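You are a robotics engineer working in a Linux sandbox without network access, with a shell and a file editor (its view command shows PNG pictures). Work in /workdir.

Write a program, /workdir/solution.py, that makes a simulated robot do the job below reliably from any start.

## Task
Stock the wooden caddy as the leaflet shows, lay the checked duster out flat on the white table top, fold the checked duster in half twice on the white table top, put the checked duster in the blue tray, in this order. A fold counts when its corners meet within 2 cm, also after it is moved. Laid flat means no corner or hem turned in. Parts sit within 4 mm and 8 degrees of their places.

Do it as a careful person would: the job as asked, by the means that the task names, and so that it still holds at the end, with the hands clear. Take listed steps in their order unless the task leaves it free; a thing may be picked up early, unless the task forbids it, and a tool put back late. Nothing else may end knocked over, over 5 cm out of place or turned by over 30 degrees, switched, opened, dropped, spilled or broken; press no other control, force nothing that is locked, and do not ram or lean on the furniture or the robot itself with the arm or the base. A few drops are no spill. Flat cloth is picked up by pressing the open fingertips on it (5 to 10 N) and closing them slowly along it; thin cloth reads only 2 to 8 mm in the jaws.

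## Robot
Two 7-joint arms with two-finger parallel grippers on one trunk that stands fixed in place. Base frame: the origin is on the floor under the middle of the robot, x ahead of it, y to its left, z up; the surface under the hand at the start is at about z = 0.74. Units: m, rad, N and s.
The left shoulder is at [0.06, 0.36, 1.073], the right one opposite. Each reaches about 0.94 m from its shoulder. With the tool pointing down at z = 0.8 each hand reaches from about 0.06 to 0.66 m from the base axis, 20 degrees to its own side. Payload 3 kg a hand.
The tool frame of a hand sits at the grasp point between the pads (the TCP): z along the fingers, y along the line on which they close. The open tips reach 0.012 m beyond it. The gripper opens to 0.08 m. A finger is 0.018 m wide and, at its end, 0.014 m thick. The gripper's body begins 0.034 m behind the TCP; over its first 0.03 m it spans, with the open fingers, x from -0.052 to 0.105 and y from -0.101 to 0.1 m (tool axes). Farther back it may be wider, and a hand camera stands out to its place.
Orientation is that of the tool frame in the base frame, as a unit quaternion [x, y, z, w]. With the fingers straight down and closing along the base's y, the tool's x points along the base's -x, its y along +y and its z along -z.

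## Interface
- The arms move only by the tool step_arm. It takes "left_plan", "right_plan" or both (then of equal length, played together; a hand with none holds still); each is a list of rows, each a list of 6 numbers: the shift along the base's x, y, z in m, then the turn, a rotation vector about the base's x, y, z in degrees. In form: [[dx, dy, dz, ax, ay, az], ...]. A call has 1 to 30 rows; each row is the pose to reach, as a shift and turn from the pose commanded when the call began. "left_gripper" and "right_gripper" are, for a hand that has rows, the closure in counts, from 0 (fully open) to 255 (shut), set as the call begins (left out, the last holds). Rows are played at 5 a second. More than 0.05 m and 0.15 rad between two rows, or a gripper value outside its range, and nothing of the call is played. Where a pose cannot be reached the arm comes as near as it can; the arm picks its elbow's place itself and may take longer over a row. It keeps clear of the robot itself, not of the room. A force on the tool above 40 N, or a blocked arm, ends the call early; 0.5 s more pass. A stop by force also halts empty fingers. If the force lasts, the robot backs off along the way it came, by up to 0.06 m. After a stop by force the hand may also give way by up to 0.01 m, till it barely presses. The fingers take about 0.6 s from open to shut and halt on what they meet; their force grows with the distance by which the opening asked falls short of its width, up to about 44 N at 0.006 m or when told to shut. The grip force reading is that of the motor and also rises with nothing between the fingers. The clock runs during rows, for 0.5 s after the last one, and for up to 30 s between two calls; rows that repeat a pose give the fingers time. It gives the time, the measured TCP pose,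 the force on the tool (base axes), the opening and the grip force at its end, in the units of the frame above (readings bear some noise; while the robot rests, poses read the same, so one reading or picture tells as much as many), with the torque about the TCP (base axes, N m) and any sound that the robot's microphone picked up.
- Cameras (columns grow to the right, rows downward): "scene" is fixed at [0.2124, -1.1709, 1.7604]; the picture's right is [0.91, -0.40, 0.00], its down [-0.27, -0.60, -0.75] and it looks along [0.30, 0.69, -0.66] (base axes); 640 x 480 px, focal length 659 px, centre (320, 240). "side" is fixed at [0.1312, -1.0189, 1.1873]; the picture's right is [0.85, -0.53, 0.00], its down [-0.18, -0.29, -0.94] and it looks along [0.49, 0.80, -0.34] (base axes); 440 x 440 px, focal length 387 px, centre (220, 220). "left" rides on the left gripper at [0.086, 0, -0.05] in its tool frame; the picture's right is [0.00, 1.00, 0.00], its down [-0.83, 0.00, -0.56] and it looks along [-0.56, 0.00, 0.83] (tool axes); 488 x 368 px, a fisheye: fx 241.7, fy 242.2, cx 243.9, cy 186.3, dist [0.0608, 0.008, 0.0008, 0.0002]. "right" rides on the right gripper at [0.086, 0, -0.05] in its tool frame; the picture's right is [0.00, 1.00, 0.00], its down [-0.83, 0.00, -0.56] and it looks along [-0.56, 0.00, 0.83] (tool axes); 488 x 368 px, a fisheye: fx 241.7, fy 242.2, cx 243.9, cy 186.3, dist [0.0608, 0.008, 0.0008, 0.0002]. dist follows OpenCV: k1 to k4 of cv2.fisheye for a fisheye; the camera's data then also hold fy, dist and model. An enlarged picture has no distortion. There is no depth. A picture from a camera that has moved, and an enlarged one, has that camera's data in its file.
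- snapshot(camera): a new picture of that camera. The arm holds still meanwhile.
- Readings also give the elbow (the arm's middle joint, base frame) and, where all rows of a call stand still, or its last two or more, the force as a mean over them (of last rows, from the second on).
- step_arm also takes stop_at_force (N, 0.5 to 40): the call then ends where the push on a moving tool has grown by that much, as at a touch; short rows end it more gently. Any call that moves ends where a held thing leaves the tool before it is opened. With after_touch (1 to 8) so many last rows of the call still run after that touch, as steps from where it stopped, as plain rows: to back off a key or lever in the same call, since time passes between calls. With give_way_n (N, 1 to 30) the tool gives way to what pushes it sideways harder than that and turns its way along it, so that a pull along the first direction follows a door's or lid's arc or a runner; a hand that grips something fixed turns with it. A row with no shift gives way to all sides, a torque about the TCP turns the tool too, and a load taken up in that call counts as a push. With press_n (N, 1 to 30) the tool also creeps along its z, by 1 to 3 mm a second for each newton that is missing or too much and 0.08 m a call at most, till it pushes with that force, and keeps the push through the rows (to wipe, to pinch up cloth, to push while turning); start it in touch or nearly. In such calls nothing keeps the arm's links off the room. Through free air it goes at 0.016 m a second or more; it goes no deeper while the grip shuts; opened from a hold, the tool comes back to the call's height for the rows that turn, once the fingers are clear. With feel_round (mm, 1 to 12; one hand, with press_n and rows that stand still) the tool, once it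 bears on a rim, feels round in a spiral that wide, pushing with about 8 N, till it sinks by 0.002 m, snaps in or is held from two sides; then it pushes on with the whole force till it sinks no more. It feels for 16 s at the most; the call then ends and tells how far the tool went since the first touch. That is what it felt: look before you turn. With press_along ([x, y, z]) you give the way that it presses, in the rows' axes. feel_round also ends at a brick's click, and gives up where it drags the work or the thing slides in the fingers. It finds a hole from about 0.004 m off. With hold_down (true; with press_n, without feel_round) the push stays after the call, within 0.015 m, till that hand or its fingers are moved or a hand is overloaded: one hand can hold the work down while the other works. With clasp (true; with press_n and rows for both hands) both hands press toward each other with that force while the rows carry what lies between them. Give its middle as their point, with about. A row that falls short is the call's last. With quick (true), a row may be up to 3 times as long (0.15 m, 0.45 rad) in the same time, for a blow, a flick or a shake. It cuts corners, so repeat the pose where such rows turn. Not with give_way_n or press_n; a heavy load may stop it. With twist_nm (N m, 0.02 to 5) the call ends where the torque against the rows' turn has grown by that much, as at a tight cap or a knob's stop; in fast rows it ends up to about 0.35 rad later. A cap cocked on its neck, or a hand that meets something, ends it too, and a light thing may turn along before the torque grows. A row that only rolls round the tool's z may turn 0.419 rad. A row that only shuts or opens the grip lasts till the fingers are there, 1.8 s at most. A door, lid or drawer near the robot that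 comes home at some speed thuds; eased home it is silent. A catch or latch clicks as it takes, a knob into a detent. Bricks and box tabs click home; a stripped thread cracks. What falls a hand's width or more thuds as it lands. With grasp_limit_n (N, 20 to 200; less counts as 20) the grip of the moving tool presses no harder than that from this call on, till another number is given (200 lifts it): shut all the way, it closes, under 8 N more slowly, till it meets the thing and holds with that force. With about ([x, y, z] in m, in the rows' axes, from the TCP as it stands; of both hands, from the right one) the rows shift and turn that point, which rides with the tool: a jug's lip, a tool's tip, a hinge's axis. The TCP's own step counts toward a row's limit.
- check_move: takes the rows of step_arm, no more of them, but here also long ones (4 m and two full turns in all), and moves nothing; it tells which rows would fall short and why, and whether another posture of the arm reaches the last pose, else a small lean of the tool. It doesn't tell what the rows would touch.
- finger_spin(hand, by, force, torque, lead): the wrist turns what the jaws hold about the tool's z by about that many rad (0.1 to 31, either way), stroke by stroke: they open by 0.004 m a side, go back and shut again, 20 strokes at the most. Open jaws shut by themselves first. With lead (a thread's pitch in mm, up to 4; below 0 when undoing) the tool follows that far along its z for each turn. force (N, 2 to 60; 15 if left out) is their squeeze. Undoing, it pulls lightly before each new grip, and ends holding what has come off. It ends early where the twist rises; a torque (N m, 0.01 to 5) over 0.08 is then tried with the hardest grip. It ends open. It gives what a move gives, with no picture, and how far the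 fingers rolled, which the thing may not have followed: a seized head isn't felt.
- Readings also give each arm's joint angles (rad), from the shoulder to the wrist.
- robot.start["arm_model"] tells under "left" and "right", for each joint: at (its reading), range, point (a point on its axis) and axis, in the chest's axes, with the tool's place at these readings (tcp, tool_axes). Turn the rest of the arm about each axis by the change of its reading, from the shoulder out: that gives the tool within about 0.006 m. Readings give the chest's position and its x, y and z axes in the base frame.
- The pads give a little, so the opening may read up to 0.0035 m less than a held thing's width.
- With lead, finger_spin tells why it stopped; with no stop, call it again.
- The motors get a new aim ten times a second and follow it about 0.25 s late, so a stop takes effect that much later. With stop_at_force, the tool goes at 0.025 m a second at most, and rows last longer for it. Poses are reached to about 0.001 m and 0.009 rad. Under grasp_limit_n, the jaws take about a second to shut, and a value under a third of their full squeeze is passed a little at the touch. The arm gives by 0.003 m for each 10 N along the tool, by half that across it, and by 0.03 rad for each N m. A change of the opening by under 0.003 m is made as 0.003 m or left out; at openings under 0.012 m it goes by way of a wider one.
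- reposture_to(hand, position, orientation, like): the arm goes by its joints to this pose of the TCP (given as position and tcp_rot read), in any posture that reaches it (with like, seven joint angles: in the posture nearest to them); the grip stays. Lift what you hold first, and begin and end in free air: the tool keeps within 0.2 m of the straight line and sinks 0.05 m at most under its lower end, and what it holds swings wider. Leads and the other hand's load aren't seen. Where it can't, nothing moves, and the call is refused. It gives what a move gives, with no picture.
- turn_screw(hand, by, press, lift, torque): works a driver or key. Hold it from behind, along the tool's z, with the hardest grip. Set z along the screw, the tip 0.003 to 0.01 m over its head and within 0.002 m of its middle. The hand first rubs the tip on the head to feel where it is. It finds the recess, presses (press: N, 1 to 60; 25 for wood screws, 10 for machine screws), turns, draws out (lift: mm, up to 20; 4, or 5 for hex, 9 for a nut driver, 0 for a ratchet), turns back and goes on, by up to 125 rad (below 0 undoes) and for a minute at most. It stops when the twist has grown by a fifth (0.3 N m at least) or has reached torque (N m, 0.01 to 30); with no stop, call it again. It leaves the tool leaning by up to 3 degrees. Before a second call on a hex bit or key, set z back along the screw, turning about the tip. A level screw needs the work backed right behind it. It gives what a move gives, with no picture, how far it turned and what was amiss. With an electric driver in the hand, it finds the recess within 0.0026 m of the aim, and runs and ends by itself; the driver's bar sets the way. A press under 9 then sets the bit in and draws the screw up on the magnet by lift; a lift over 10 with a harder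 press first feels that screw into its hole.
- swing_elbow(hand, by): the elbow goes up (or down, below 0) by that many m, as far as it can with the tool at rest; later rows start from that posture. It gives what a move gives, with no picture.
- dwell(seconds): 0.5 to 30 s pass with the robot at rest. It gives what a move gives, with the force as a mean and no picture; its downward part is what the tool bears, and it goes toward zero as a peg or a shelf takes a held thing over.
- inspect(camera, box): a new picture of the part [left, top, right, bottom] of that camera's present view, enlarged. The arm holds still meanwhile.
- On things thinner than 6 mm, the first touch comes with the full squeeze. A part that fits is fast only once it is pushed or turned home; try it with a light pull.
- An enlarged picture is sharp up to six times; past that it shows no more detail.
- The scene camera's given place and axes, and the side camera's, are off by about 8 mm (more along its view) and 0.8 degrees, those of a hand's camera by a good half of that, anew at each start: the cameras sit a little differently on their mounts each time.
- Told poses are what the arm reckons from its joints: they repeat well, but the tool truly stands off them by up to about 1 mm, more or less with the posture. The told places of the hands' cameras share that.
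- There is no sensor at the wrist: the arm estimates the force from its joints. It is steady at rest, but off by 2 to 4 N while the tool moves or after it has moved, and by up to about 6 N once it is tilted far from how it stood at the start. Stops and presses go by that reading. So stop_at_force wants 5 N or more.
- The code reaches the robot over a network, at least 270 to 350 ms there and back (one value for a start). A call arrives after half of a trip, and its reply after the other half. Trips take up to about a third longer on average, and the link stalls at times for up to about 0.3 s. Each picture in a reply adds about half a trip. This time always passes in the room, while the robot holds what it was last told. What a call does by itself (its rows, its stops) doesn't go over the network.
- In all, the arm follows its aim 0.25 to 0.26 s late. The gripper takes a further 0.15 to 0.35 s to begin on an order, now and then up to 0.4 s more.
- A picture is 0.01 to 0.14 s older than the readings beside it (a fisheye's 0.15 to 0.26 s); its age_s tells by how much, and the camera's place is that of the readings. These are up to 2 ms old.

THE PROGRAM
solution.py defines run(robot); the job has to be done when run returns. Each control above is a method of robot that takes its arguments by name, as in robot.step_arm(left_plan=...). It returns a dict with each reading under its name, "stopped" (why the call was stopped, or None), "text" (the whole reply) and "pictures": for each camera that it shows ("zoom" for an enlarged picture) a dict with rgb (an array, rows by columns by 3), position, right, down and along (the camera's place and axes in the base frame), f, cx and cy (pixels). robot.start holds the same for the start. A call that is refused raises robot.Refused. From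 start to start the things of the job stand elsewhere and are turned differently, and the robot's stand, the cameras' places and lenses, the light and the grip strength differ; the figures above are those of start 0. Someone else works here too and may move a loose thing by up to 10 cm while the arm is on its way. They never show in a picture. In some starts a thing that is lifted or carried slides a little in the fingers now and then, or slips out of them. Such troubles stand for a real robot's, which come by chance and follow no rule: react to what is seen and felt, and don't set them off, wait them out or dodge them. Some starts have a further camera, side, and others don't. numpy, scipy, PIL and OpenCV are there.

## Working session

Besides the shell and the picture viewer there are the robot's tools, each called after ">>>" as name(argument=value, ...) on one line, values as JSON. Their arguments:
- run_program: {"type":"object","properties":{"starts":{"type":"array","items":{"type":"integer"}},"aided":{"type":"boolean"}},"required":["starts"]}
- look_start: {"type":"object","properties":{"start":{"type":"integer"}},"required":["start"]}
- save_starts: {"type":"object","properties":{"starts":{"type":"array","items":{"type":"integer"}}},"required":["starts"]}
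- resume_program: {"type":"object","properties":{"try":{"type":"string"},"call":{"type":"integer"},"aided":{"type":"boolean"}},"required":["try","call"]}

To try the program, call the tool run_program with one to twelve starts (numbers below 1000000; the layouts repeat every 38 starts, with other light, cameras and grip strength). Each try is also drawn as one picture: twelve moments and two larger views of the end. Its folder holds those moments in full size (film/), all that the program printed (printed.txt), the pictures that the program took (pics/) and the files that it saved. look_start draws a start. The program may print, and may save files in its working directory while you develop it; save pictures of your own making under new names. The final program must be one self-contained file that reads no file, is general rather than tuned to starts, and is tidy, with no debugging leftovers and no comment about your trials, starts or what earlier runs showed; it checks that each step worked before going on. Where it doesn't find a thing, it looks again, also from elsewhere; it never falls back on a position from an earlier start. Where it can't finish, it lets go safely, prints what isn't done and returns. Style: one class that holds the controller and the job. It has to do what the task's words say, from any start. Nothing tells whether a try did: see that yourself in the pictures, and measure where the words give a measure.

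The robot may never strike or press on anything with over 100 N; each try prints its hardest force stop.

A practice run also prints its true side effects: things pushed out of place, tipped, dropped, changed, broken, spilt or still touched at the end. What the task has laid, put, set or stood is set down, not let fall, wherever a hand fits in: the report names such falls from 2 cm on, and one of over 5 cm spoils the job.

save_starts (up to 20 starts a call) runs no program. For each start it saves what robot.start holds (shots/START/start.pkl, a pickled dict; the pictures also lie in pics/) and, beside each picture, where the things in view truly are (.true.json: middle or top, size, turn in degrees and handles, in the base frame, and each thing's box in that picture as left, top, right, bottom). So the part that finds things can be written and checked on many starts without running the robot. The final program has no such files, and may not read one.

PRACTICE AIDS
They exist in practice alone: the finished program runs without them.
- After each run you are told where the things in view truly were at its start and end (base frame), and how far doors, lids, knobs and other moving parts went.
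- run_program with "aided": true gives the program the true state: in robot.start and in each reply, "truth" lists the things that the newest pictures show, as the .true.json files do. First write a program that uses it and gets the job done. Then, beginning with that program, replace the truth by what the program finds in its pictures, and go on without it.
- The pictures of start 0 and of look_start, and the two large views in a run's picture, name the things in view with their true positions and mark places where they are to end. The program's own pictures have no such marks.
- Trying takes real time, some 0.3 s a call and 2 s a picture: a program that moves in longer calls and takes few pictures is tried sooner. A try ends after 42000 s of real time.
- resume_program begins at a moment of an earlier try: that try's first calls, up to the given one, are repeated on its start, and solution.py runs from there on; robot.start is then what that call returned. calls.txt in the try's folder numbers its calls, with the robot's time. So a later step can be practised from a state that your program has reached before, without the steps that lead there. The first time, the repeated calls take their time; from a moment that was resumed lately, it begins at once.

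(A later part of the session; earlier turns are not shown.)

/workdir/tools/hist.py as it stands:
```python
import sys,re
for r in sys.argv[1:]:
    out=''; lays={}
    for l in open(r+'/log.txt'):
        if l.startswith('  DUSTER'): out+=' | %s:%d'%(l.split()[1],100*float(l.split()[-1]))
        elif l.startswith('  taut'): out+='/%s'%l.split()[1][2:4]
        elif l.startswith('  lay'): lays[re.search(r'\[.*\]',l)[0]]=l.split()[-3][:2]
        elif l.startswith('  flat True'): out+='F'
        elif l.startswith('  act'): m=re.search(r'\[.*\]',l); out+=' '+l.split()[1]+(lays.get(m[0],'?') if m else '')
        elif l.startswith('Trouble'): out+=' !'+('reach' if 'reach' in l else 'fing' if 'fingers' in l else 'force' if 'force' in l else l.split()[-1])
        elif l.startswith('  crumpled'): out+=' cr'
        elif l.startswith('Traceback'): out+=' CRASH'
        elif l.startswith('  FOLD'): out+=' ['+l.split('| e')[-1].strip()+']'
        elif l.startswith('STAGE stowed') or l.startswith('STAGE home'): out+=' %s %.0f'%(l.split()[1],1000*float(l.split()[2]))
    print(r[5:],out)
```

>>> run_program(starts=[329,330,331,332,333,334,335,336,337,338,339,340], aided=true)

```text
start 329: the program ran to its end; ended at 1510 s after 655 calls; force stops 0; side effects: none; picture: runs/124_start329/film.png
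truly, at the start (base frame, m): wooden caddy middle [0.764, 0.286, 0.78], turned -102.0 degrees; white sleeving spool middle [0.666, 0.43, 0.762], turned -86.0 degrees; red sleeving spool middle [0.597, 0.498, 0.762], turned -122.0 degrees; yellow sleeving spool middle [0.583, -0.024, 0.762], turned -106.0 degrees; green sleeving spool middle [0.57, 0.089, 0.762], turned -25.0 degrees; blue terminal pot middle [0.86, 0.171, 0.764], turned 77.0 degrees; red terminal pot middle [0.51, 0.043, 0.764], turned -11.0 degrees; yellow terminal pot middle [0.536, 0.299, 0.764], turned 30.0 degrees; amber tape roll middle [0.57, 0.412, 0.749], turned -75.0 degrees; amber tape roll middle [0.627, 0.306, 0.749], turned -178.0 degrees; amber tape roll middle [0.801, 0.46, 0.749], turned 1.0 degrees; checked duster middle [0.567, -0.226, 0.768], its own corners [[0.545, -0.119, 0.745], [0.584, -0.207, 0.741], [0.616, -0.284, 0.744], [0.518, -0.203, 0.78]], 14% lying open; white table top top [0.705, -0.161, 0.74], turned -105.0 degrees; tray top [0.558, -0.495, 0.744], turned -134.0 degrees
truly, at the end (base frame, m): wooden caddy middle [0.765, 0.283, 0.78], turned -102.0 degrees; white sleeving spool middle [0.819, 0.367, 0.78], turned -96.0 degrees; red sleeving spool middle [0.807, 0.306, 0.78], turned -81.0 degrees; yellow sleeving spool middle [0.794, 0.245, 0.78], turned -66.0 degrees; green sleeving spool middle [0.781, 0.184, 0.78], turned 16.0 degrees; blue terminal pot middle [0.757, 0.38, 0.77], turned -50.0 degrees; red terminal pot middle [0.744, 0.325, 0.77], turned -81.0 degrees; yellow terminal pot middle [0.734, 0.27, 0.77], turned -121.0 degrees; amber tape roll middle [0.716, 0.202, 0.786], turned -168.0 degrees; amber tape roll middle [0.716, 0.202, 0.767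], turned 172.0 degrees; amber tape roll middle [0.716, 0.202, 0.805], turned -39.0 degrees; checked duster middle [0.562, -0.498, 0.748], its own corners [[0.441, -0.517, 0.745], [0.442, -0.514, 0.76], [0.436, -0.511, 0.747], [0.438, -0.511, 0.745]], 27% lying open; white table top top [0.705, -0.161, 0.74], turned -105.0 degrees; tray top [0.56, -0.495, 0.744], turned -135.0 degrees; blue tray middle [0.56, -0.495, 0.757], turned -135.0 degrees

start 330: the program ran to its end; ended at 1310 s after 557 calls; force stops 0; side effects: none; picture: runs/124_start330/film.png
truly, at the start (base frame, m): wooden caddy middle [0.782, 0.559, 0.78], turned -95.0 degrees; white sleeving spool middle [0.588, 0.732, 0.762], turned 26.0 degrees; red sleeving spool middle [0.668, 0.803, 0.762], turned -114.0 degrees; yellow sleeving spool middle [0.482, 0.417, 0.762], turned 78.0 degrees; green sleeving spool middle [0.528, 0.502, 0.762], turned 34.0 degrees; blue terminal pot middle [0.717, 0.329, 0.764], turned -19.0 degrees; red terminal pot middle [0.627, 0.43, 0.764], turned -148.0 degrees; yellow terminal pot middle [0.796, 0.754, 0.764], turned 120.0 degrees; amber tape roll middle [0.679, 0.724, 0.749], turned 13.0 degrees; amber tape roll middle [0.645, 0.518, 0.749], turned -144.0 degrees; amber tape roll middle [0.51, 0.61, 0.749], turned 90.0 degrees; checked duster middle [0.609, 0.156, 0.765], its own corners [[0.53, 0.277, 0.744], [0.603, 0.167, 0.741], [0.688, 0.049, 0.741], [0.545, 0.156, 0.773]], 17% lying open; white table top top [0.719, 0.175, 0.74], turned -97.0 degrees; tray top [0.595, -0.086, 0.744], turned -105.0 degrees; blue tray middle [0.595, -0.086, 0.757], turned -105.0 degrees
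truly, at the end (base frame, m): wooden caddy middle [0.783, 0.559, 0.78], turned -95.0 degrees; white sleeving spool middle [0.827, 0.648, 0.78], turned -54.0 degrees; red sleeving spool middle [0.821, 0.587, 0.78], turned 116.0 degrees; yellow sleeving spool middle [0.815, 0.525, 0.78], turned 148.0 degrees; green sleeving spool middle [0.81, 0.464, 0.78], turned 24.0 degrees; blue terminal pot middle [0.764, 0.654, 0.77], turned 11.0 degrees; red terminal pot middle [0.759, 0.598, 0.77], turned -148.0 degrees; yellow terminal pot middle [0.754, 0.542, 0.77], turned 31.0 degrees; amber tape roll middle [0.744, 0.474, 0.805], turned -6.0 degrees; amber tape roll middle [0.743, 0.475, 0.767], turned -144.0 degrees; amber tape roll middle [0.744, 0.473, 0.786], turned 70.0 degrees; checked duster middle [0.594, -0.095, 0.748], its own corners [[0.494, -0.171, 0.746], [0.497, -0.175, 0.747], [0.499, -0.171, 0.75], [0.502, -0.176, 0.745]], 26% lying open; white table top top [0.719, 0.175, 0.74], turned -97.0 degrees; tray top [0.593, -0.092, 0.744], turned -104.0 degrees

start 331: the program ran to its end; ended at 1858 s after 803 calls; force stops 0; side effects: none; picture: runs/124_start331/film.png
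truly, at the start (base frame, m): wooden caddy middle [0.587, 0.651, 0.78], turned -92.0 degrees; white sleeving spool middle [0.384, 0.587, 0.762], turned -143.0 degrees; red sleeving spool middle [0.547, 0.883, 0.762], turned 137.0 degrees; yellow sleeving spool middle [0.56, 0.394, 0.762], turned -38.0 degrees; green sleeving spool middle [0.41, 0.507, 0.762], turned 175.0 degrees; blue terminal pot middle [0.469, 0.359, 0.764], turned -94.0 degrees; red terminal pot middle [0.333, 0.43, 0.764], turned 128.0 degrees; yellow terminal pot middle [0.637, 0.85, 0.764], turned 167.0 degrees; amber tape roll middle [0.351, 0.684, 0.749], turned 53.0 degrees; amber tape roll middle [0.439, 0.669, 0.749], turned -78.0 degrees; amber tape roll middle [0.373, 0.782, 0.749], turned -77.0 degrees; checked duster middle [0.618, 0.264, 0.769], its own corners [[0.507, 0.338, 0.745], [0.609, 0.275, 0.741], [0.702, 0.213, 0.741], [0.583, 0.271, 0.807]], 15% lying open; white table top top [0.713, 0.261, 0.74], turned -78.0 degrees; tray top [0.76, -0.068, 0.744], turned -99.0 degrees
truly, at the end (base frame, m): wooden caddy middle [0.588, 0.651, 0.78], turned -91.0 degrees; white sleeving spool middle [0.626, 0.744, 0.78], turned -153.0 degrees; red sleeving spool middle [0.625, 0.683, 0.78], turned 167.0 degrees; yellow sleeving spool middle [0.623, 0.62, 0.78], turned -47.0 degrees; green sleeving spool middle [0.622, 0.558, 0.78], turned 146.0 degrees; blue terminal pot middle [0.562, 0.744, 0.77], turned -73.0 degrees; red terminal pot middle [0.561, 0.688, 0.77], turned 128.0 degrees; yellow terminal pot middle [0.56, 0.632, 0.77], turned 156.0 degrees; amber tape roll middle [0.555, 0.563, 0.786], turned 112.0 degrees; amber tape roll middle [0.555, 0.565, 0.767], turned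 -89.0 degrees; amber tape roll middle [0.555, 0.564, 0.805], turned -107.0 degrees; checked duster middle [0.763, -0.066, 0.748], its own corners [[0.672, -0.149, 0.746], [0.672, -0.151, 0.747], [0.674, -0.156, 0.749], [0.68, -0.154, 0.745]], 26% lying open; white table top top [0.713, 0.261, 0.74], turned -78.0 degrees; tray top [0.761, -0.067, 0.744], turned -98.0 degrees

start 332: the program ran to its end; ended at 1276 s after 556 calls; force stops 0; side effects: none; picture: runs/124_start332/film.png
truly, at the start (base frame, m): wooden caddy middle [0.797, 0.234, 0.78], turned -95.0 degrees; white sleeving spool middle [0.56, 0.447, 0.762], turned 137.0 degrees; red sleeving spool middle [0.546, 0.248, 0.762], turned 112.0 degrees; yellow sleeving spool middle [0.67, 0.146, 0.762], turned -74.0 degrees; green sleeving spool middle [0.581, 0.015, 0.762], turned 87.0 degrees; blue terminal pot middle [0.661, 0.251, 0.764], turned -7.0 degrees; red terminal pot middle [0.781, 0.419, 0.764], turned -110.0 degrees; yellow terminal pot middle [0.702, 0.452, 0.764], turned -26.0 degrees; amber tape roll middle [0.635, 0.532, 0.749], turned 58.0 degrees; amber tape roll middle [0.671, 0.332, 0.749], turned 114.0 degrees; amber tape roll middle [0.823, 0.494, 0.749], turned 65.0 degrees; checked duster middle [0.736, -0.155, 0.763], its own corners [[0.637, -0.078, 0.748], [0.728, -0.135, 0.741], [0.858, -0.166, 0.742], [0.676, -0.251, 0.741]], 22% lying open; white table top top [0.798, -0.106, 0.74], turned -94.0 degrees; tray top [0.627, -0.416, 0.744], turned -85.0 degrees; blue tray middle [0.627, -0.416, 0.757], turned -85.0 degrees
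truly, at the end (base frame, m): wooden caddy middle [0.797, 0.233, 0.78], turned -95.0 degrees; white sleeving spool middle [0.841, 0.323, 0.78], turned 48.0 degrees; red sleeving spool middle [0.835, 0.261, 0.78], turned 132.0 degrees; yellow sleeving spool middle [0.83, 0.199, 0.78], turned -104.0 degrees; green sleeving spool middle [0.825, 0.137, 0.78], turned 87.0 degrees; blue terminal pot middle [0.777, 0.327, 0.77], turned 3.0 degrees; red terminal pot middle [0.772, 0.271, 0.77], turned -40.0 degrees; yellow terminal pot middle [0.767, 0.216, 0.77], turned -56.0 degrees; amber tape roll middle [0.758, 0.146, 0.786], turned 18.0 degrees; amber tape roll middle [0.758, 0.147, 0.767], turned 104.0 degrees; amber tape roll middle [0.759, 0.147, 0.805], turned -45.0 degrees; checked duster middle [0.631, -0.422, 0.748], its own corners [[0.56, -0.521, 0.746], [0.562, -0.526, 0.747], [0.565, -0.528, 0.751], [0.562, -0.525, 0.745]], 26% lying open; white table top top [0.798, -0.106, 0.74], turned -94.0 degrees; tray top [0.63, -0.417, 0.744], turned -85.0 degrees; blue tray middle [0.63, -0.417, 0.757], turned -85.0 degrees

start 333: the program ran to its end; ended at 1442 s after 619 calls; force stops 0; side effects: none; picture: runs/124_start333/film.png
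truly, at the start (base frame, m): wooden caddy middle [0.654, 0.132, 0.78], turned 63.0 degrees; white sleeving spool middle [0.386, 0.458, 0.762], turned 150.0 degrees; red sleeving spool middle [0.48, 0.312, 0.762], turned -6.0 degrees; yellow sleeving spool middle [0.498, 0.036, 0.762], turned -3.0 degrees; green sleeving spool middle [0.399, 0.309, 0.762], turned -48.0 degrees; blue terminal pot middle [0.564, 0.35, 0.764], turned -170.0 degrees; red terminal pot middle [0.43, 0.159, 0.764], turned 74.0 degrees; yellow terminal pot middle [0.719, 0.464, 0.764], turned 107.0 degrees; amber tape roll middle [0.534, 0.438, 0.749], turned -30.0 degrees; amber tape roll middle [0.671, 0.38, 0.749], turned 87.0 degrees; amber tape roll middle [0.491, 0.237, 0.749], turned -84.0 degrees; checked duster middle [0.574, -0.249, 0.767], its own corners [[0.449, -0.168, 0.745], [0.561, -0.239, 0.741], [0.658, -0.321, 0.741], [0.51, -0.252, 0.783]], 18% lying open; white table top top [0.661, -0.172, 0.74], turned -94.0 degrees; tray top [0.559, -0.495, 0.744], turned -84.0 degrees; blue tray middle [0.559, -0.495, 0.757], turned -84.0 degrees; caddy leaflet middle [0.9, 0.234, 0.873], turned -95.0 degrees
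truly, at the end (base frame, m): wooden caddy middle [0.651, 0.133, 0.78], turned 63.0 degrees; white sleeving spool middle [0.577, 0.066, 0.78], turned 100.0 degrees; red sleeving spool middle [0.604, 0.121, 0.78], turned -26.0 degrees; yellow sleeving spool middle [0.632, 0.176, 0.78], turned 37.0 degrees; green sleeving spool middle [0.66, 0.233, 0.78], turned -37.0 degrees; blue terminal pot middle [0.634, 0.036, 0.77], turned 21.0 degrees; red terminal pot middle [0.659, 0.087, 0.77], turned 144.0 degrees; amber tape roll middle [0.718, 0.197, 0.805], turned -20.0 degrees; amber tape roll middle [0.718, 0.198, 0.786], turned 67.0 degrees; amber tape roll middle [0.718, 0.198, 0.767], turned -83.0 degrees; checked duster middle [0.559, -0.5, 0.748], its own corners [[0.496, -0.606, 0.746], [0.499, -0.607, 0.749], [0.512, -0.606, 0.757], [0.499, -0.608, 0.745]], 26% lying open; white table top top [0.661, -0.172, 0.74], turned -94.0 degrees; tray top [0.558, -0.497, 0.744], turned -84.0 degrees; blue tray middle [0.558, -0.497, 0.757], turned -84.0 degrees

start 334: the program ran to its end; ended at 1546 s after 699 calls; force stops 0; side effects: none; picture: runs/124_start334/film.png
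truly, at the start (base frame, m): wooden caddy middle [0.712, 0.196, 0.78], turned -99.0 degrees; white sleeving spool middle [0.508, 0.311, 0.762], turned 16.0 degrees; red sleeving spool middle [0.634, 0.367, 0.762], turned -96.0 degrees; yellow sleeving spool middle [0.476, 0.107, 0.762], turned 85.0 degrees; green sleeving spool middle [0.598, 0.042, 0.762], turned 140.0 degrees; blue terminal pot middle [0.829, 0.23, 0.764], turned 28.0 degrees; red terminal pot middle [0.45, -0.012, 0.764], turned 47.0 degrees; yellow terminal pot middle [0.848, 0.346, 0.764], turned 109.0 degrees; amber tape roll middle [0.54, 0.4, 0.749], turned -132.0 degrees; amber tape roll middle [0.594, 0.188, 0.749], turned -115.0 degrees; amber tape roll middle [0.727, 0.382, 0.749], turned 16.0 degrees; checked duster middle [0.575, -0.242, 0.77], its own corners [[0.498, -0.126, 0.746], [0.584, -0.233, 0.741], [0.617, -0.325, 0.741], [0.548, -0.196, 0.822]], 14% lying open; white table top top [0.694, -0.214, 0.74], turned -99.0 degrees; tray top [0.597, -0.512, 0.744], turned -129.0 degrees; blue tray middle [0.597, -0.512, 0.757], turned -129.0 degrees
truly, at the end (base frame, m): wooden caddy middle [0.714, 0.194, 0.78], turned -99.0 degrees; white sleeving spool middle [0.764, 0.279, 0.78], turned 76.0 degrees; red sleeving spool middle [0.754, 0.219, 0.78], turned -105.0 degrees; yellow sleeving spool middle [0.744, 0.157, 0.78], turned 114.0 degrees; green sleeving spool middle [0.734, 0.096, 0.78], turned 170.0 degrees; blue terminal pot middle [0.701, 0.29, 0.77], turned 88.0 degrees; red terminal pot middle [0.692, 0.234, 0.77], turned 68.0 degrees; yellow terminal pot middle [0.684, 0.179, 0.77], turned 99.0 degrees; amber tape roll middle [0.669, 0.113, 0.786], turned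 147.0 degrees; amber tape roll middle [0.668, 0.111, 0.767], turned -115.0 degrees; amber tape roll middle [0.669, 0.112, 0.805], turned -24.0 degrees; checked duster middle [0.597, -0.512, 0.748], its own corners [[0.472, -0.532, 0.748], [0.477, -0.532, 0.745], [0.48, -0.542, 0.745], [0.476, -0.537, 0.752]], 26% lying open; white table top top [0.694, -0.214, 0.74], turned -99.0 degrees; tray top [0.6, -0.505, 0.744], turned -129.0 degrees; blue tray middle [0.6, -0.505, 0.757], turned -129.0 degrees

start 335: the program ran to its end; ended at 3485 s after 1410 calls; force stops 0; side effects: none; picture: runs/124_start335/film.png
truly, at the start (base frame, m): wooden caddy middle [0.656, 0.221, 0.78], turned -89.0 degrees; white sleeving spool middle [0.529, 0.233, 0.762], turned 47.0 degrees; red sleeving spool middle [0.466, 0.352, 0.762], turned 154.0 degrees; yellow sleeving spool middle [0.58, -0.039, 0.762], turned -110.0 degrees; green sleeving spool middle [0.426, 0.237, 0.762], turned -36.0 degrees; blue terminal pot middle [0.612, 0.44, 0.764], turned -14.0 degrees; red terminal pot middle [0.386, 0.163, 0.764], turned 37.0 degrees; yellow terminal pot middle [0.466, 0.528, 0.764], turned -24.0 degrees; amber tape roll middle [0.541, 0.494, 0.749], turned -8.0 degrees; amber tape roll middle [0.688, 0.467, 0.749], turned 96.0 degrees; amber tape roll middle [0.777, 0.474, 0.749], turned 157.0 degrees; checked duster middle [0.552, -0.142, 0.773], its own corners [[0.427, -0.084, 0.741], [0.53, -0.147, 0.741], [0.635, -0.197, 0.741], [0.543, -0.17, 0.741]], 14% lying open; white table top top [0.656, -0.132, 0.74], turned -95.0 degrees; tray top [0.491, -0.487, 0.744], turned -104.0 degrees
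truly, at the end (base frame, m): wooden caddy middle [0.657, 0.219, 0.78], turned -88.0 degrees; white sleeving spool middle [0.69, 0.313, 0.78], turned 1.0 degrees; red sleeving spool middle [0.692, 0.25, 0.78], turned 145.0 degrees; yellow sleeving spool middle [0.693, 0.189, 0.78], turned -89.0 degrees; green sleeving spool middle [0.695, 0.127, 0.78], turned -46.0 degrees; blue terminal pot middle [0.627, 0.311, 0.77], turned -33.0 degrees; red terminal pot middle [0.629, 0.255, 0.77], turned 58.0 degrees; yellow terminal pot middle [0.63, 0.199, 0.77], turned -133.0 degrees; amber tape roll middle [0.629, 0.131, 0.767], turned -27.0 degrees; amber tape roll middle [0.628, 0.132, 0.786], turned 19.0 degrees; amber tape roll middle [0.628, 0.13, 0.805], turned 147.0 degrees; checked duster middle [0.507, -0.132, 0.742], its own corners [[0.287, -0.27, 0.743], [0.319, 0.043, 0.741], [0.727, 0.007, 0.745], [0.698, -0.307, 0.743]], 98% lying open; white table top top [0.656, -0.132, 0.74], turned -95.0 degrees; tray top [0.462, -0.656, 0.744], turned -95.0 degrees

start 336: the program ran to its end; ended at 1273 s after 571 calls; force stops 0; side effects: none; picture: runs/124_start336/film.png
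truly, at the start (base frame, m): wooden caddy middle [0.64, 0.45, 0.78], turned -86.0 degrees; white sleeving spool middle [0.468, 0.61, 0.762], turned 83.0 degrees; red sleeving spool middle [0.773, 0.376, 0.762], turned -53.0 degrees; yellow sleeving spool middle [0.511, 0.198, 0.762], turned -170.0 degrees; green sleeving spool middle [0.608, 0.199, 0.762], turned 118.0 degrees; blue terminal pot middle [0.59, 0.104, 0.764], turned -149.0 degrees; red terminal pot middle [0.432, 0.342, 0.764], turned -58.0 degrees; yellow terminal pot middle [0.53, 0.63, 0.764], turned 173.0 degrees; amber tape roll middle [0.392, 0.579, 0.749], turned 118.0 degrees; amber tape roll middle [0.459, 0.438, 0.749], turned 66.0 degrees; amber tape roll middle [0.478, 0.53, 0.749], turned 3.0 degrees; checked duster middle [0.659, 0.006, 0.766], its own corners [[0.556, 0.092, 0.741], [0.645, 0.007, 0.741], [0.748, -0.075, 0.741], [0.702, -0.104, 0.769]], 16% lying open; white table top top [0.743, 0.008, 0.74], turned -86.0 degrees; tray top [0.687, -0.297, 0.744], turned -104.0 degrees; blue tray middle [0.687, -0.297, 0.757], turned -104.0 degrees
truly, at the end (base frame, m): wooden caddy middle [0.642, 0.447, 0.78], turned -88.0 degrees; white sleeving spool middle [0.675, 0.54, 0.78], turned 70.0 degrees; red sleeving spool middle [0.676, 0.479, 0.78], turned -65.0 degrees; yellow sleeving spool middle [0.678, 0.417, 0.78], turned 177.0 degrees; green sleeving spool middle [0.681, 0.356, 0.78], turned 126.0 degrees; blue terminal pot middle [0.612, 0.538, 0.77], turned -99.0 degrees; red terminal pot middle [0.614, 0.483, 0.77], turned -38.0 degrees; yellow terminal pot middle [0.614, 0.427, 0.77], turned 73.0 degrees; amber tape roll middle [0.613, 0.357, 0.805], turned 18.0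 degrees; amber tape roll middle [0.613, 0.358, 0.767], turned 56.0 degrees; amber tape roll middle [0.612, 0.358, 0.786], turned -6.0 degrees; checked duster middle [0.686, -0.295, 0.748], its own corners [[0.593, -0.379, 0.747], [0.595, -0.38, 0.748], [0.606, -0.387, 0.75], [0.594, -0.378, 0.745]], 26% lying open; white table top top [0.743, 0.008, 0.74], turned -86.0 degrees; tray top [0.69, -0.297, 0.744], turned -105.0 degrees

start 337: the program ran to its end; ended at 1410 s after 600 calls; force stops 0; side effects: none; picture: runs/124_start337/film.png
truly, at the start (base frame, m): wooden caddy middle [0.8, 0.222, 0.78], turned -91.0 degrees; white sleeving spool middle [0.544, 0.383, 0.762], turned 92.0 degrees; red sleeving spool middle [0.648, 0.508, 0.762], turned -36.0 degrees; yellow sleeving spool middle [0.569, 0.168, 0.762], turned 69.0 degrees; green sleeving spool middle [0.684, 0.184, 0.762], turned 86.0 degrees; blue terminal pot middle [0.651, 0.024, 0.764], turned 128.0 degrees; red terminal pot middle [0.525, 0.557, 0.764], turned 35.0 degrees; yellow terminal pot middle [0.825, 0.428, 0.764], turned -33.0 degrees; amber tape roll middle [0.641, 0.397, 0.749], turned -88.0 degrees; amber tape roll middle [0.644, 0.281, 0.749], turned 179.0 degrees; amber tape roll middle [0.752, 0.436, 0.749], turned -89.0 degrees; checked duster middle [0.768, -0.082, 0.769], its own corners [[0.643, -0.056, 0.743], [0.755, -0.091, 0.741], [0.876, -0.093, 0.741], [0.726, -0.156, 0.742]], 17% lying open; tray top [0.704, -0.358, 0.744], turned -84.0 degrees; blue tray middle [0.704, -0.358, 0.757], turned -84.0 degrees
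truly, at the end (base frame, m): wooden caddy middle [0.802, 0.214, 0.78], turned -97.0 degrees; white sleeving spool middle [0.849, 0.301, 0.78], turned 77.0 degrees; red sleeving spool middle [0.841, 0.24, 0.78], turned -62.0 degrees; yellow sleeving spool middle [0.832, 0.179, 0.78], turned 33.0 degrees; green sleeving spool middle [0.825, 0.118, 0.78], turned 60.0 degrees; blue terminal pot middle [0.786, 0.31, 0.77], turned 158.0 degrees; red terminal pot middle [0.78, 0.255, 0.77], turned -107.0 degrees; yellow terminal pot middle [0.772, 0.2, 0.77], turned -27.0 degrees; amber tape roll middle [0.758, 0.131, 0.786], turned -107.0 degrees; amber tape roll middle [0.76, 0.133, 0.767], turned 168.0 degrees; amber tape roll middle [0.759, 0.131, 0.805], turned -74.0 degrees; checked duster middle [0.704, -0.353, 0.748], its own corners [[0.644, -0.459, 0.748], [0.639, -0.453, 0.753], [0.638, -0.46, 0.752], [0.63, -0.453, 0.751]], 26% lying open; white table top top [0.829, -0.072, 0.74], turned -90.0 degrees; tray top [0.705, -0.356, 0.744], turned -85.0 degrees

start 338: the program ran to its end; ended at 1525 s after 696 calls; force stops 0; side effects: none; picture: runs/124_start338/film.png
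truly, at the start (base frame, m): wooden caddy middle [0.583, 0.498, 0.78], turned -84.0 degrees; white sleeving spool middle [0.422, 0.678, 0.762], turned 2.0 degrees; red sleeving spool middle [0.338, 0.407, 0.762], turned 130.0 degrees; yellow sleeving spool middle [0.523, 0.293, 0.762], turned 134.0 degrees; green sleeving spool middle [0.435, 0.422, 0.762], turned 30.0 degrees; blue terminal pot middle [0.426, 0.219, 0.764], turned 130.0 degrees; red terminal pot middle [0.356, 0.329, 0.764], turned -94.0 degrees; yellow terminal pot middle [0.347, 0.612, 0.764], turned -7.0 degrees; amber tape roll middle [0.303, 0.492, 0.749], turned 161.0 degrees; amber tape roll middle [0.389, 0.544, 0.749], turned -90.0 degrees; amber tape roll middle [0.62, 0.704, 0.749], turned -160.0 degrees; checked duster middle [0.631, 0.011, 0.766], its own corners [[0.51, 0.058, 0.741], [0.594, 0.01, 0.741], [0.739, -0.057, 0.741], [0.566, -0.049, 0.743]], 21% lying open; white table top top [0.691, 0.121, 0.74], turned -77.0 degrees; tray top [0.722, -0.334, 0.744], turned -72.0 degrees
truly, at the end (base frame, m): wooden caddy middle [0.583, 0.499, 0.78], turned -84.0 degrees; white sleeving spool middle [0.61, 0.595, 0.78], turned -18.0 degrees; red sleeving spool middle [0.616, 0.533, 0.78], turned 130.0 degrees; yellow sleeving spool middle [0.623, 0.471, 0.78], turned 144.0 degrees; green sleeving spool middle [0.628, 0.41, 0.78], turned 10.0 degrees; blue terminal pot middle [0.546, 0.589, 0.77], turned -100.0 degrees; red terminal pot middle [0.552, 0.533, 0.77], turned -13.0 degrees; yellow terminal pot middle [0.558, 0.476, 0.77], turned -66.0 degrees; amber tape roll middle [0.561, 0.406, 0.767], turned 131.0 degrees; amber tape roll middle [0.562, 0.407, 0.786], turned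 -110.0 degrees; amber tape roll middle [0.561, 0.407, 0.805], turned 169.0 degrees; checked duster middle [0.73, -0.333, 0.747], its own corners [[0.687, -0.446, 0.751], [0.682, -0.447, 0.745], [0.675, -0.445, 0.746], [0.676, -0.445, 0.75]], 26% lying open; white table top top [0.691, 0.121, 0.74], turned -77.0 degrees; tray top [0.722, -0.335, 0.744], turned -74.0 degrees

start 339: the program ran to its end; ended at 1393 s after 611 calls; force stops 0; side effects: none; picture: runs/124_start339/film.png
truly, at the start (base frame, m): wooden caddy middle [0.653, 0.343, 0.78], turned 107.0 degrees; white sleeving spool middle [0.554, 0.648, 0.762], turned -8.0 degrees; red sleeving spool middle [0.465, 0.441, 0.762], turned 138.0 degrees; yellow sleeving spool middle [0.55, 0.151, 0.762], turned 105.0 degrees; green sleeving spool middle [0.498, 0.235, 0.762], turned -121.0 degrees; blue terminal pot middle [0.41, 0.207, 0.764], turned 93.0 degrees; red terminal pot middle [0.459, 0.528, 0.764], turned 160.0 degrees; yellow terminal pot middle [0.62, 0.702, 0.764], turned -175.0 degrees; amber tape roll middle [0.348, 0.489, 0.749], turned -72.0 degrees; amber tape roll middle [0.474, 0.349, 0.749], turned 85.0 degrees; amber tape roll middle [0.358, 0.581, 0.749], turned 163.0 degrees; checked duster middle [0.681, -0.048, 0.768], its own corners [[0.563, -0.006, 0.749], [0.667, -0.053, 0.741], [0.786, -0.075, 0.741], [0.629, -0.118, 0.746]], 17% lying open; white table top top [0.752, 0.06, 0.74], turned -78.0 degrees; tray top [0.701, -0.379, 0.744], turned -95.0 degrees; caddy leaflet middle [0.851, 0.487, 0.873], turned -69.0 degrees
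truly, at the end (base frame, m): wooden caddy middle [0.651, 0.342, 0.78], turned 108.0 degrees; white sleeving spool middle [0.647, 0.243, 0.78], turned -28.0 degrees; red sleeving spool middle [0.627, 0.303, 0.78], turned 118.0 degrees; yellow sleeving spool middle [0.608, 0.36, 0.78], turned 85.0 degrees; green sleeving spool middle [0.589, 0.42, 0.78], turned -111.0 degrees; blue terminal pot middle [0.708, 0.262, 0.77], turned 83.0 degrees; red terminal pot middle [0.689, 0.316, 0.77], turned -150.0 degrees; yellow terminal pot middle [0.671, 0.369, 0.77], turned -125.0 degrees; amber tape roll middle [0.653, 0.436, 0.786], turned -91.0 degrees; amber tape roll middle [0.653, 0.436, 0.767], turned 95.0 degrees; amber tape roll middle [0.653, 0.437, 0.805], turned 134.0 degrees; checked duster middle [0.709, -0.383, 0.748], its own corners [[0.63, -0.475, 0.745], [0.63, -0.483, 0.751], [0.627, -0.479, 0.747], [0.626, -0.471, 0.746]], 26% lying open; white table top top [0.752, 0.06, 0.74], turned -78.0 degrees; tray top [0.7, -0.383, 0.744], turned -95.0 degrees

start 340: the program ran to its end; ended at 1574 s after 689 calls; force stops 0; side effects: none; picture: runs/124_start340/film.png
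truly, at the start (base frame, m): wooden caddy middle [0.525, 0.586, 0.78], turned -80.0 degrees; white sleeving spool middle [0.29, 0.568, 0.762], turned 12.0 degrees; red sleeving spool middle [0.62, 0.653, 0.762], turned 105.0 degrees; yellow sleeving spool middle [0.464, 0.368, 0.762], turned -92.0 degrees; green sleeving spool middle [0.565, 0.361, 0.762], turned 143.0 degrees; blue terminal pot middle [0.326, 0.468, 0.764], turned 124.0 degrees; red terminal pot middle [0.374, 0.572, 0.764], turned 175.0 degrees; yellow terminal pot middle [0.34, 0.633, 0.764], turned 173.0 degrees; amber tape roll middle [0.294, 0.713, 0.749], turned 153.0 degrees; amber tape roll middle [0.474, 0.279, 0.749], turned 67.0 degrees; amber tape roll middle [0.429, 0.752, 0.749], turned -175.0 degrees; checked duster middle [0.538, 0.12, 0.77], its own corners [[0.413, 0.137, 0.745], [0.528, 0.116, 0.741], [0.637, 0.132, 0.741], [0.482, 0.077, 0.741]], 17% lying open; white table top top [0.664, 0.178, 0.74], turned -78.0 degrees; tray top [0.62, -0.164, 0.744], turned -104.0 degrees; blue tray middle [0.62, -0.164, 0.757], turned -104.0 degrees
truly, at the end (base frame, m): wooden caddy middle [0.528, 0.584, 0.78], turned -79.0 degrees; white sleeving spool middle [0.547, 0.683, 0.78], turned -8.0 degrees; red sleeving spool middle [0.559, 0.621, 0.78], turned 66.0 degrees; yellow sleeving spool middle [0.57, 0.561, 0.78], turned -132.0 degrees; green sleeving spool middle [0.581, 0.5, 0.78], turned 144.0 degrees; blue terminal pot middle [0.484, 0.669, 0.77], turned 175.0 degrees; red terminal pot middle [0.494, 0.615, 0.77], turned 165.0 degrees; yellow terminal pot middle [0.505, 0.56, 0.77], turned 163.0 degrees; amber tape roll middle [0.514, 0.49, 0.786], turned 113.0 degrees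; amber tape roll middle [0.514, 0.493, 0.767], turned 67.0 degrees; amber tape roll middle [0.514, 0.491, 0.805], turned 145.0 degrees; checked duster middle [0.624, -0.167, 0.748], its own corners [[0.523, -0.239, 0.748], [0.522, -0.241, 0.75], [0.526, -0.24, 0.751], [0.529, -0.243, 0.747]], 27% lying open; white table top top [0.664, 0.178, 0.74], turned -78.0 degrees; tray top [0.621, -0.164, 0.744], turned -103.0 degrees
```

```bash
cd /workdir && ls && wc -l src/*.py && python3 tools/hist.py runs/124* 2>&1 | tail -60
```

```text
dev
pics
runs
shots
solution.py
solution_122.py
src
src_060
src_074
src_078
src_080
src_087
src_091
src_094
src_100
src_101
src_107
src_112
src_115
src_118
src_120
src_121
src_122
start0
tools
view
   104 src/a_head.py
   612 src/b_geometry.py
   378 src/c_control.py
   254 src/d_see.py
   261 src/e_parts.py
   343 src/f_stock.py
    64 src/g_look.py
   227 src/h_cloth.py
   138 src/i_flat.py
   336 src/j_fold.py
    68 src/k_run.py
     5 src/z_main.py
  2790 total
124_start329  !fing !one | 1:14 tr | 2:35 H1.0in/28 | 3:56 H1.2in/22 | 4:90 W2.8ou/34 | 5:77 sl | 6:93 W2.7ou/26 | 7:79 H2.9in/31 | 8:91 W3.1ou/35 | 9:82 sl | 10:99F | 11:99 | 12:99 | 13:99 | 14:99 | 15:51 | 16:51 | 17:51 | 18:26 | 19:26 | 20:26 | 21:27 | 22:26 | 23:26 | 24:26 | 25:26 stowed 16 home 16
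124_start330  | 1:18 tr | 2:34 H1.2in !fing | 3:33 H1.2in/19 | 4:54 H1.8in/29 | 5:87 W3.1ou/35 | 6:83 sl | 7:100F | 8:100 | 9:100 | 10:100 | 11:100 | 12:51 | 13:51 | 14:51 | 15:26 | 16:26 | 17:26 | 18:27 | 19:26 | 20:26 | 21:27 | 22:27 stowed 9 home 9
124_start331  | 1:15 tr | 2:35 H1.0in/29 | 3:45 H0.7in/41 | 4:47 H1.6in/19 | 5:49 H1.6in/16 | 6:73 H2.2in/19 | 7:78 H2.3in/16 | 8:74 W1.7ou/29 | 9:76 sl | 10:94 W2.7ou/32 | 11:72 sl | 12:93 W2.6ou/25 | 13:88 sl | 14:100 W3.3ou/35 | 15:82 sl | 16:100 W3.7ou/25 | 17:89 sl | 18:100F | 19:100 | 20:100 | 21:100 | 22:51 | 23:51 | 24:51 | 25:51 | 26:26 | 27:26 | 28:26 | 29:26 | 30:27 | 31:27 | 32:26 | 33:26 stowed 9 home 9
124_start332  | 1:22 tr | 2:39 H0.9in !repinch/39 | 3:56 H2.9in/34 | 4:89 W3.1ou/35 | 5:82 sl | 6:100F | 7:100 | 8:100 | 9:100 | 10:100 | 11:51 | 12:51 | 13:51 | 14:26 | 15:26 | 16:26 | 17:26 | 18:26 | 19:26 | 20:26 | 21:26 stowed 10 home 10
124_start333  !place | 1:18 tr | 2:31 H1.1in !repinch/40 | 3:37 H1.4on/19 | 4:30 H1.0on/27 | 5:38 H1.1on/30 | 6:71 W2.4ou/22 | 7:66 sl | 8:81 W2.8ou/26 | 9:83 sl | 10:100F | 11:100 | 12:100 | 13:100 | 14:51 | 15:51 | 16:51 | 17:26 | 18:26 | 19:26 | 20:26 | 21:26 | 22:26 | 23:26 stowed 20 home 19
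124_start334  !fing !one !one | 1:15 tr | 2:34 H1.0in/28 !reach | 3:44 H1.2in/38 | 4:56 H1.2in/38 | 5:55 H1.1in/35 | 6:85 W3.1ou/34 | 7:77 sl | 8:98F | 9:98 | 10:98 | 11:100 | 12:100 | 13:51 | 14:52 | 15:51 | 16:52 | 17:26 | 18:26 | 19:26 | 20:26 | 21:26 | 22:26 !missed | 23:26 | 24:26 | 25:26 | 26:26 stowed 13 home 13
124_start335  !one !one !one | 1:14 tr | 2:36 H1.2in !bare/35 | 3:67 H1.0in/22 | 4:81 W1.6ou !repinch/21 | 5:49 sl | 6:75 sl | 7:75 W2.8ou/24 | 8:84 sl | 9:100F | 10:100 | 11:100 | 12:99 | 13:99 | 14:51 | 15:51 | 16:51 | 17:52 !there | 18:52 tr | 19:27 H1.0on/31 | 20:34 H0.9on/25 | 21:53 H1.6in/19 | 22:88 W3.0ou/33 | 23:74 sl | 24:90 W2.5ou/25 | 25:85 sl | 26:100F | 27:100 | 28:100 | 29:99 | 30:51 | 31:51 | 32:51 | 33:51 !there | 34:51 tr | 35:37 H2.0in/16 | 36:61 H2.2in/31 !reach | 37:54 H1.5in/37 | 38:55 H2.4in/30 | 39:89 W3.0ou/34 | 40:76 sl | 41:99F | 42:99 | 43:99 | 44:100 | 45:98 | 46:98 | 47:51 | 48:51 | 49:51 | 50:25 | 51:25 | 52:25 | 53:25 !belong | 54:25 tr | 55:21 tr !one | 56:21 tr | 57:21 tr | 58:50 H0.8in/46 | 59:54 H2.1on/23 | 60:70 W2.2ou !repinch/33 | 61:81 sl | 62:99F | 63:99 | 64:99 | 65:98
124_start336  !fing | 1:16 H1.2in/31 | 2:55 H2.4in/30 | 3:82 W3.1ou/34 | 4:82 sl | 5:100F | 6:100 | 7:100 | 8:99 | 9:99 | 10:50 | 11:50 | 12:51 | 13:51 | 14:26 | 15:26 | 16:26 | 17:26 | 18:26 | 19:26 | 20:26 | 21:26 stowed 16 home 16
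124_start337  | 1:17 tr | 2:20 tr | 3:30 H1.3in/44 | 4:43 H0.5in/45 | 5:43 H0.8in/44 | 6:45 H0.9in/35 | 7:89 W3.1ou/34 | 8:82 sl | 9:100F | 10:100 | 11:100 | 12:99 | 13:99 | 14:51 | 15:51 | 16:51 | 17:26 | 18:26 | 19:26 | 20:26 | 21:26 | 22:26 | 23:27 | 24:27 stowed 15 home 16
124_start338  !one !one !0.984] !one !1.029] | 1:21 tr | 2:30 H1.0in/31 | 3:60 H1.6in !repinch/18 | 4:46 H2.1in/17 | 5:83 W2.3ou/27 | 6:79 sl | 7:100F | 8:100 | 9:100 | 10:99 | 11:98 | 12:51 | 13:51 | 14:51 | 15:26 | 16:26 | 17:26 | 18:27 | 19:27 !missed | 20:26 | 21:26 | 22:26 | 23:26 stowed 12 home 13
124_start339  | 1:17 tr | 2:28 H1.0in/30 | 3:44 H1.3in/25 | 4:93 W2.8ou/24 | 5:87 sl | 6:99F | 7:99 | 8:99 | 9:100 | 10:51 | 11:51 | 12:52 | 13:26 | 14:26 | 15:26 | 16:27 | 17:26 | 18:26 !missed | 19:26 | 20:26 !missed | 21:26 | 22:26 | 23:26 | 24:26 stowed 14 home 14
124_start340  | 1:17 tr | 2:28 H1.0in/28 | 3:64 H2.4in/23 | 4:75 H2.1in/17 | 5:83 W2.3ou/32 | 6:61 sl | 7:91 W3.6ou/25 | 8:80 sl | 9:99 W3.8ou/25 | 10:86 sl | 11:99 W3.0ou/35 | 12:83 sl | 13:100F | 14:100 | 15:100 | 16:100 | 17:100 | 18:51 | 19:51 | 20:50 | 21:51 | 22:26 | 23:26 | 24:26 | 25:26 | 26:27 | 27:27 | 28:26 | 29:26 stowed 8 home 8
```

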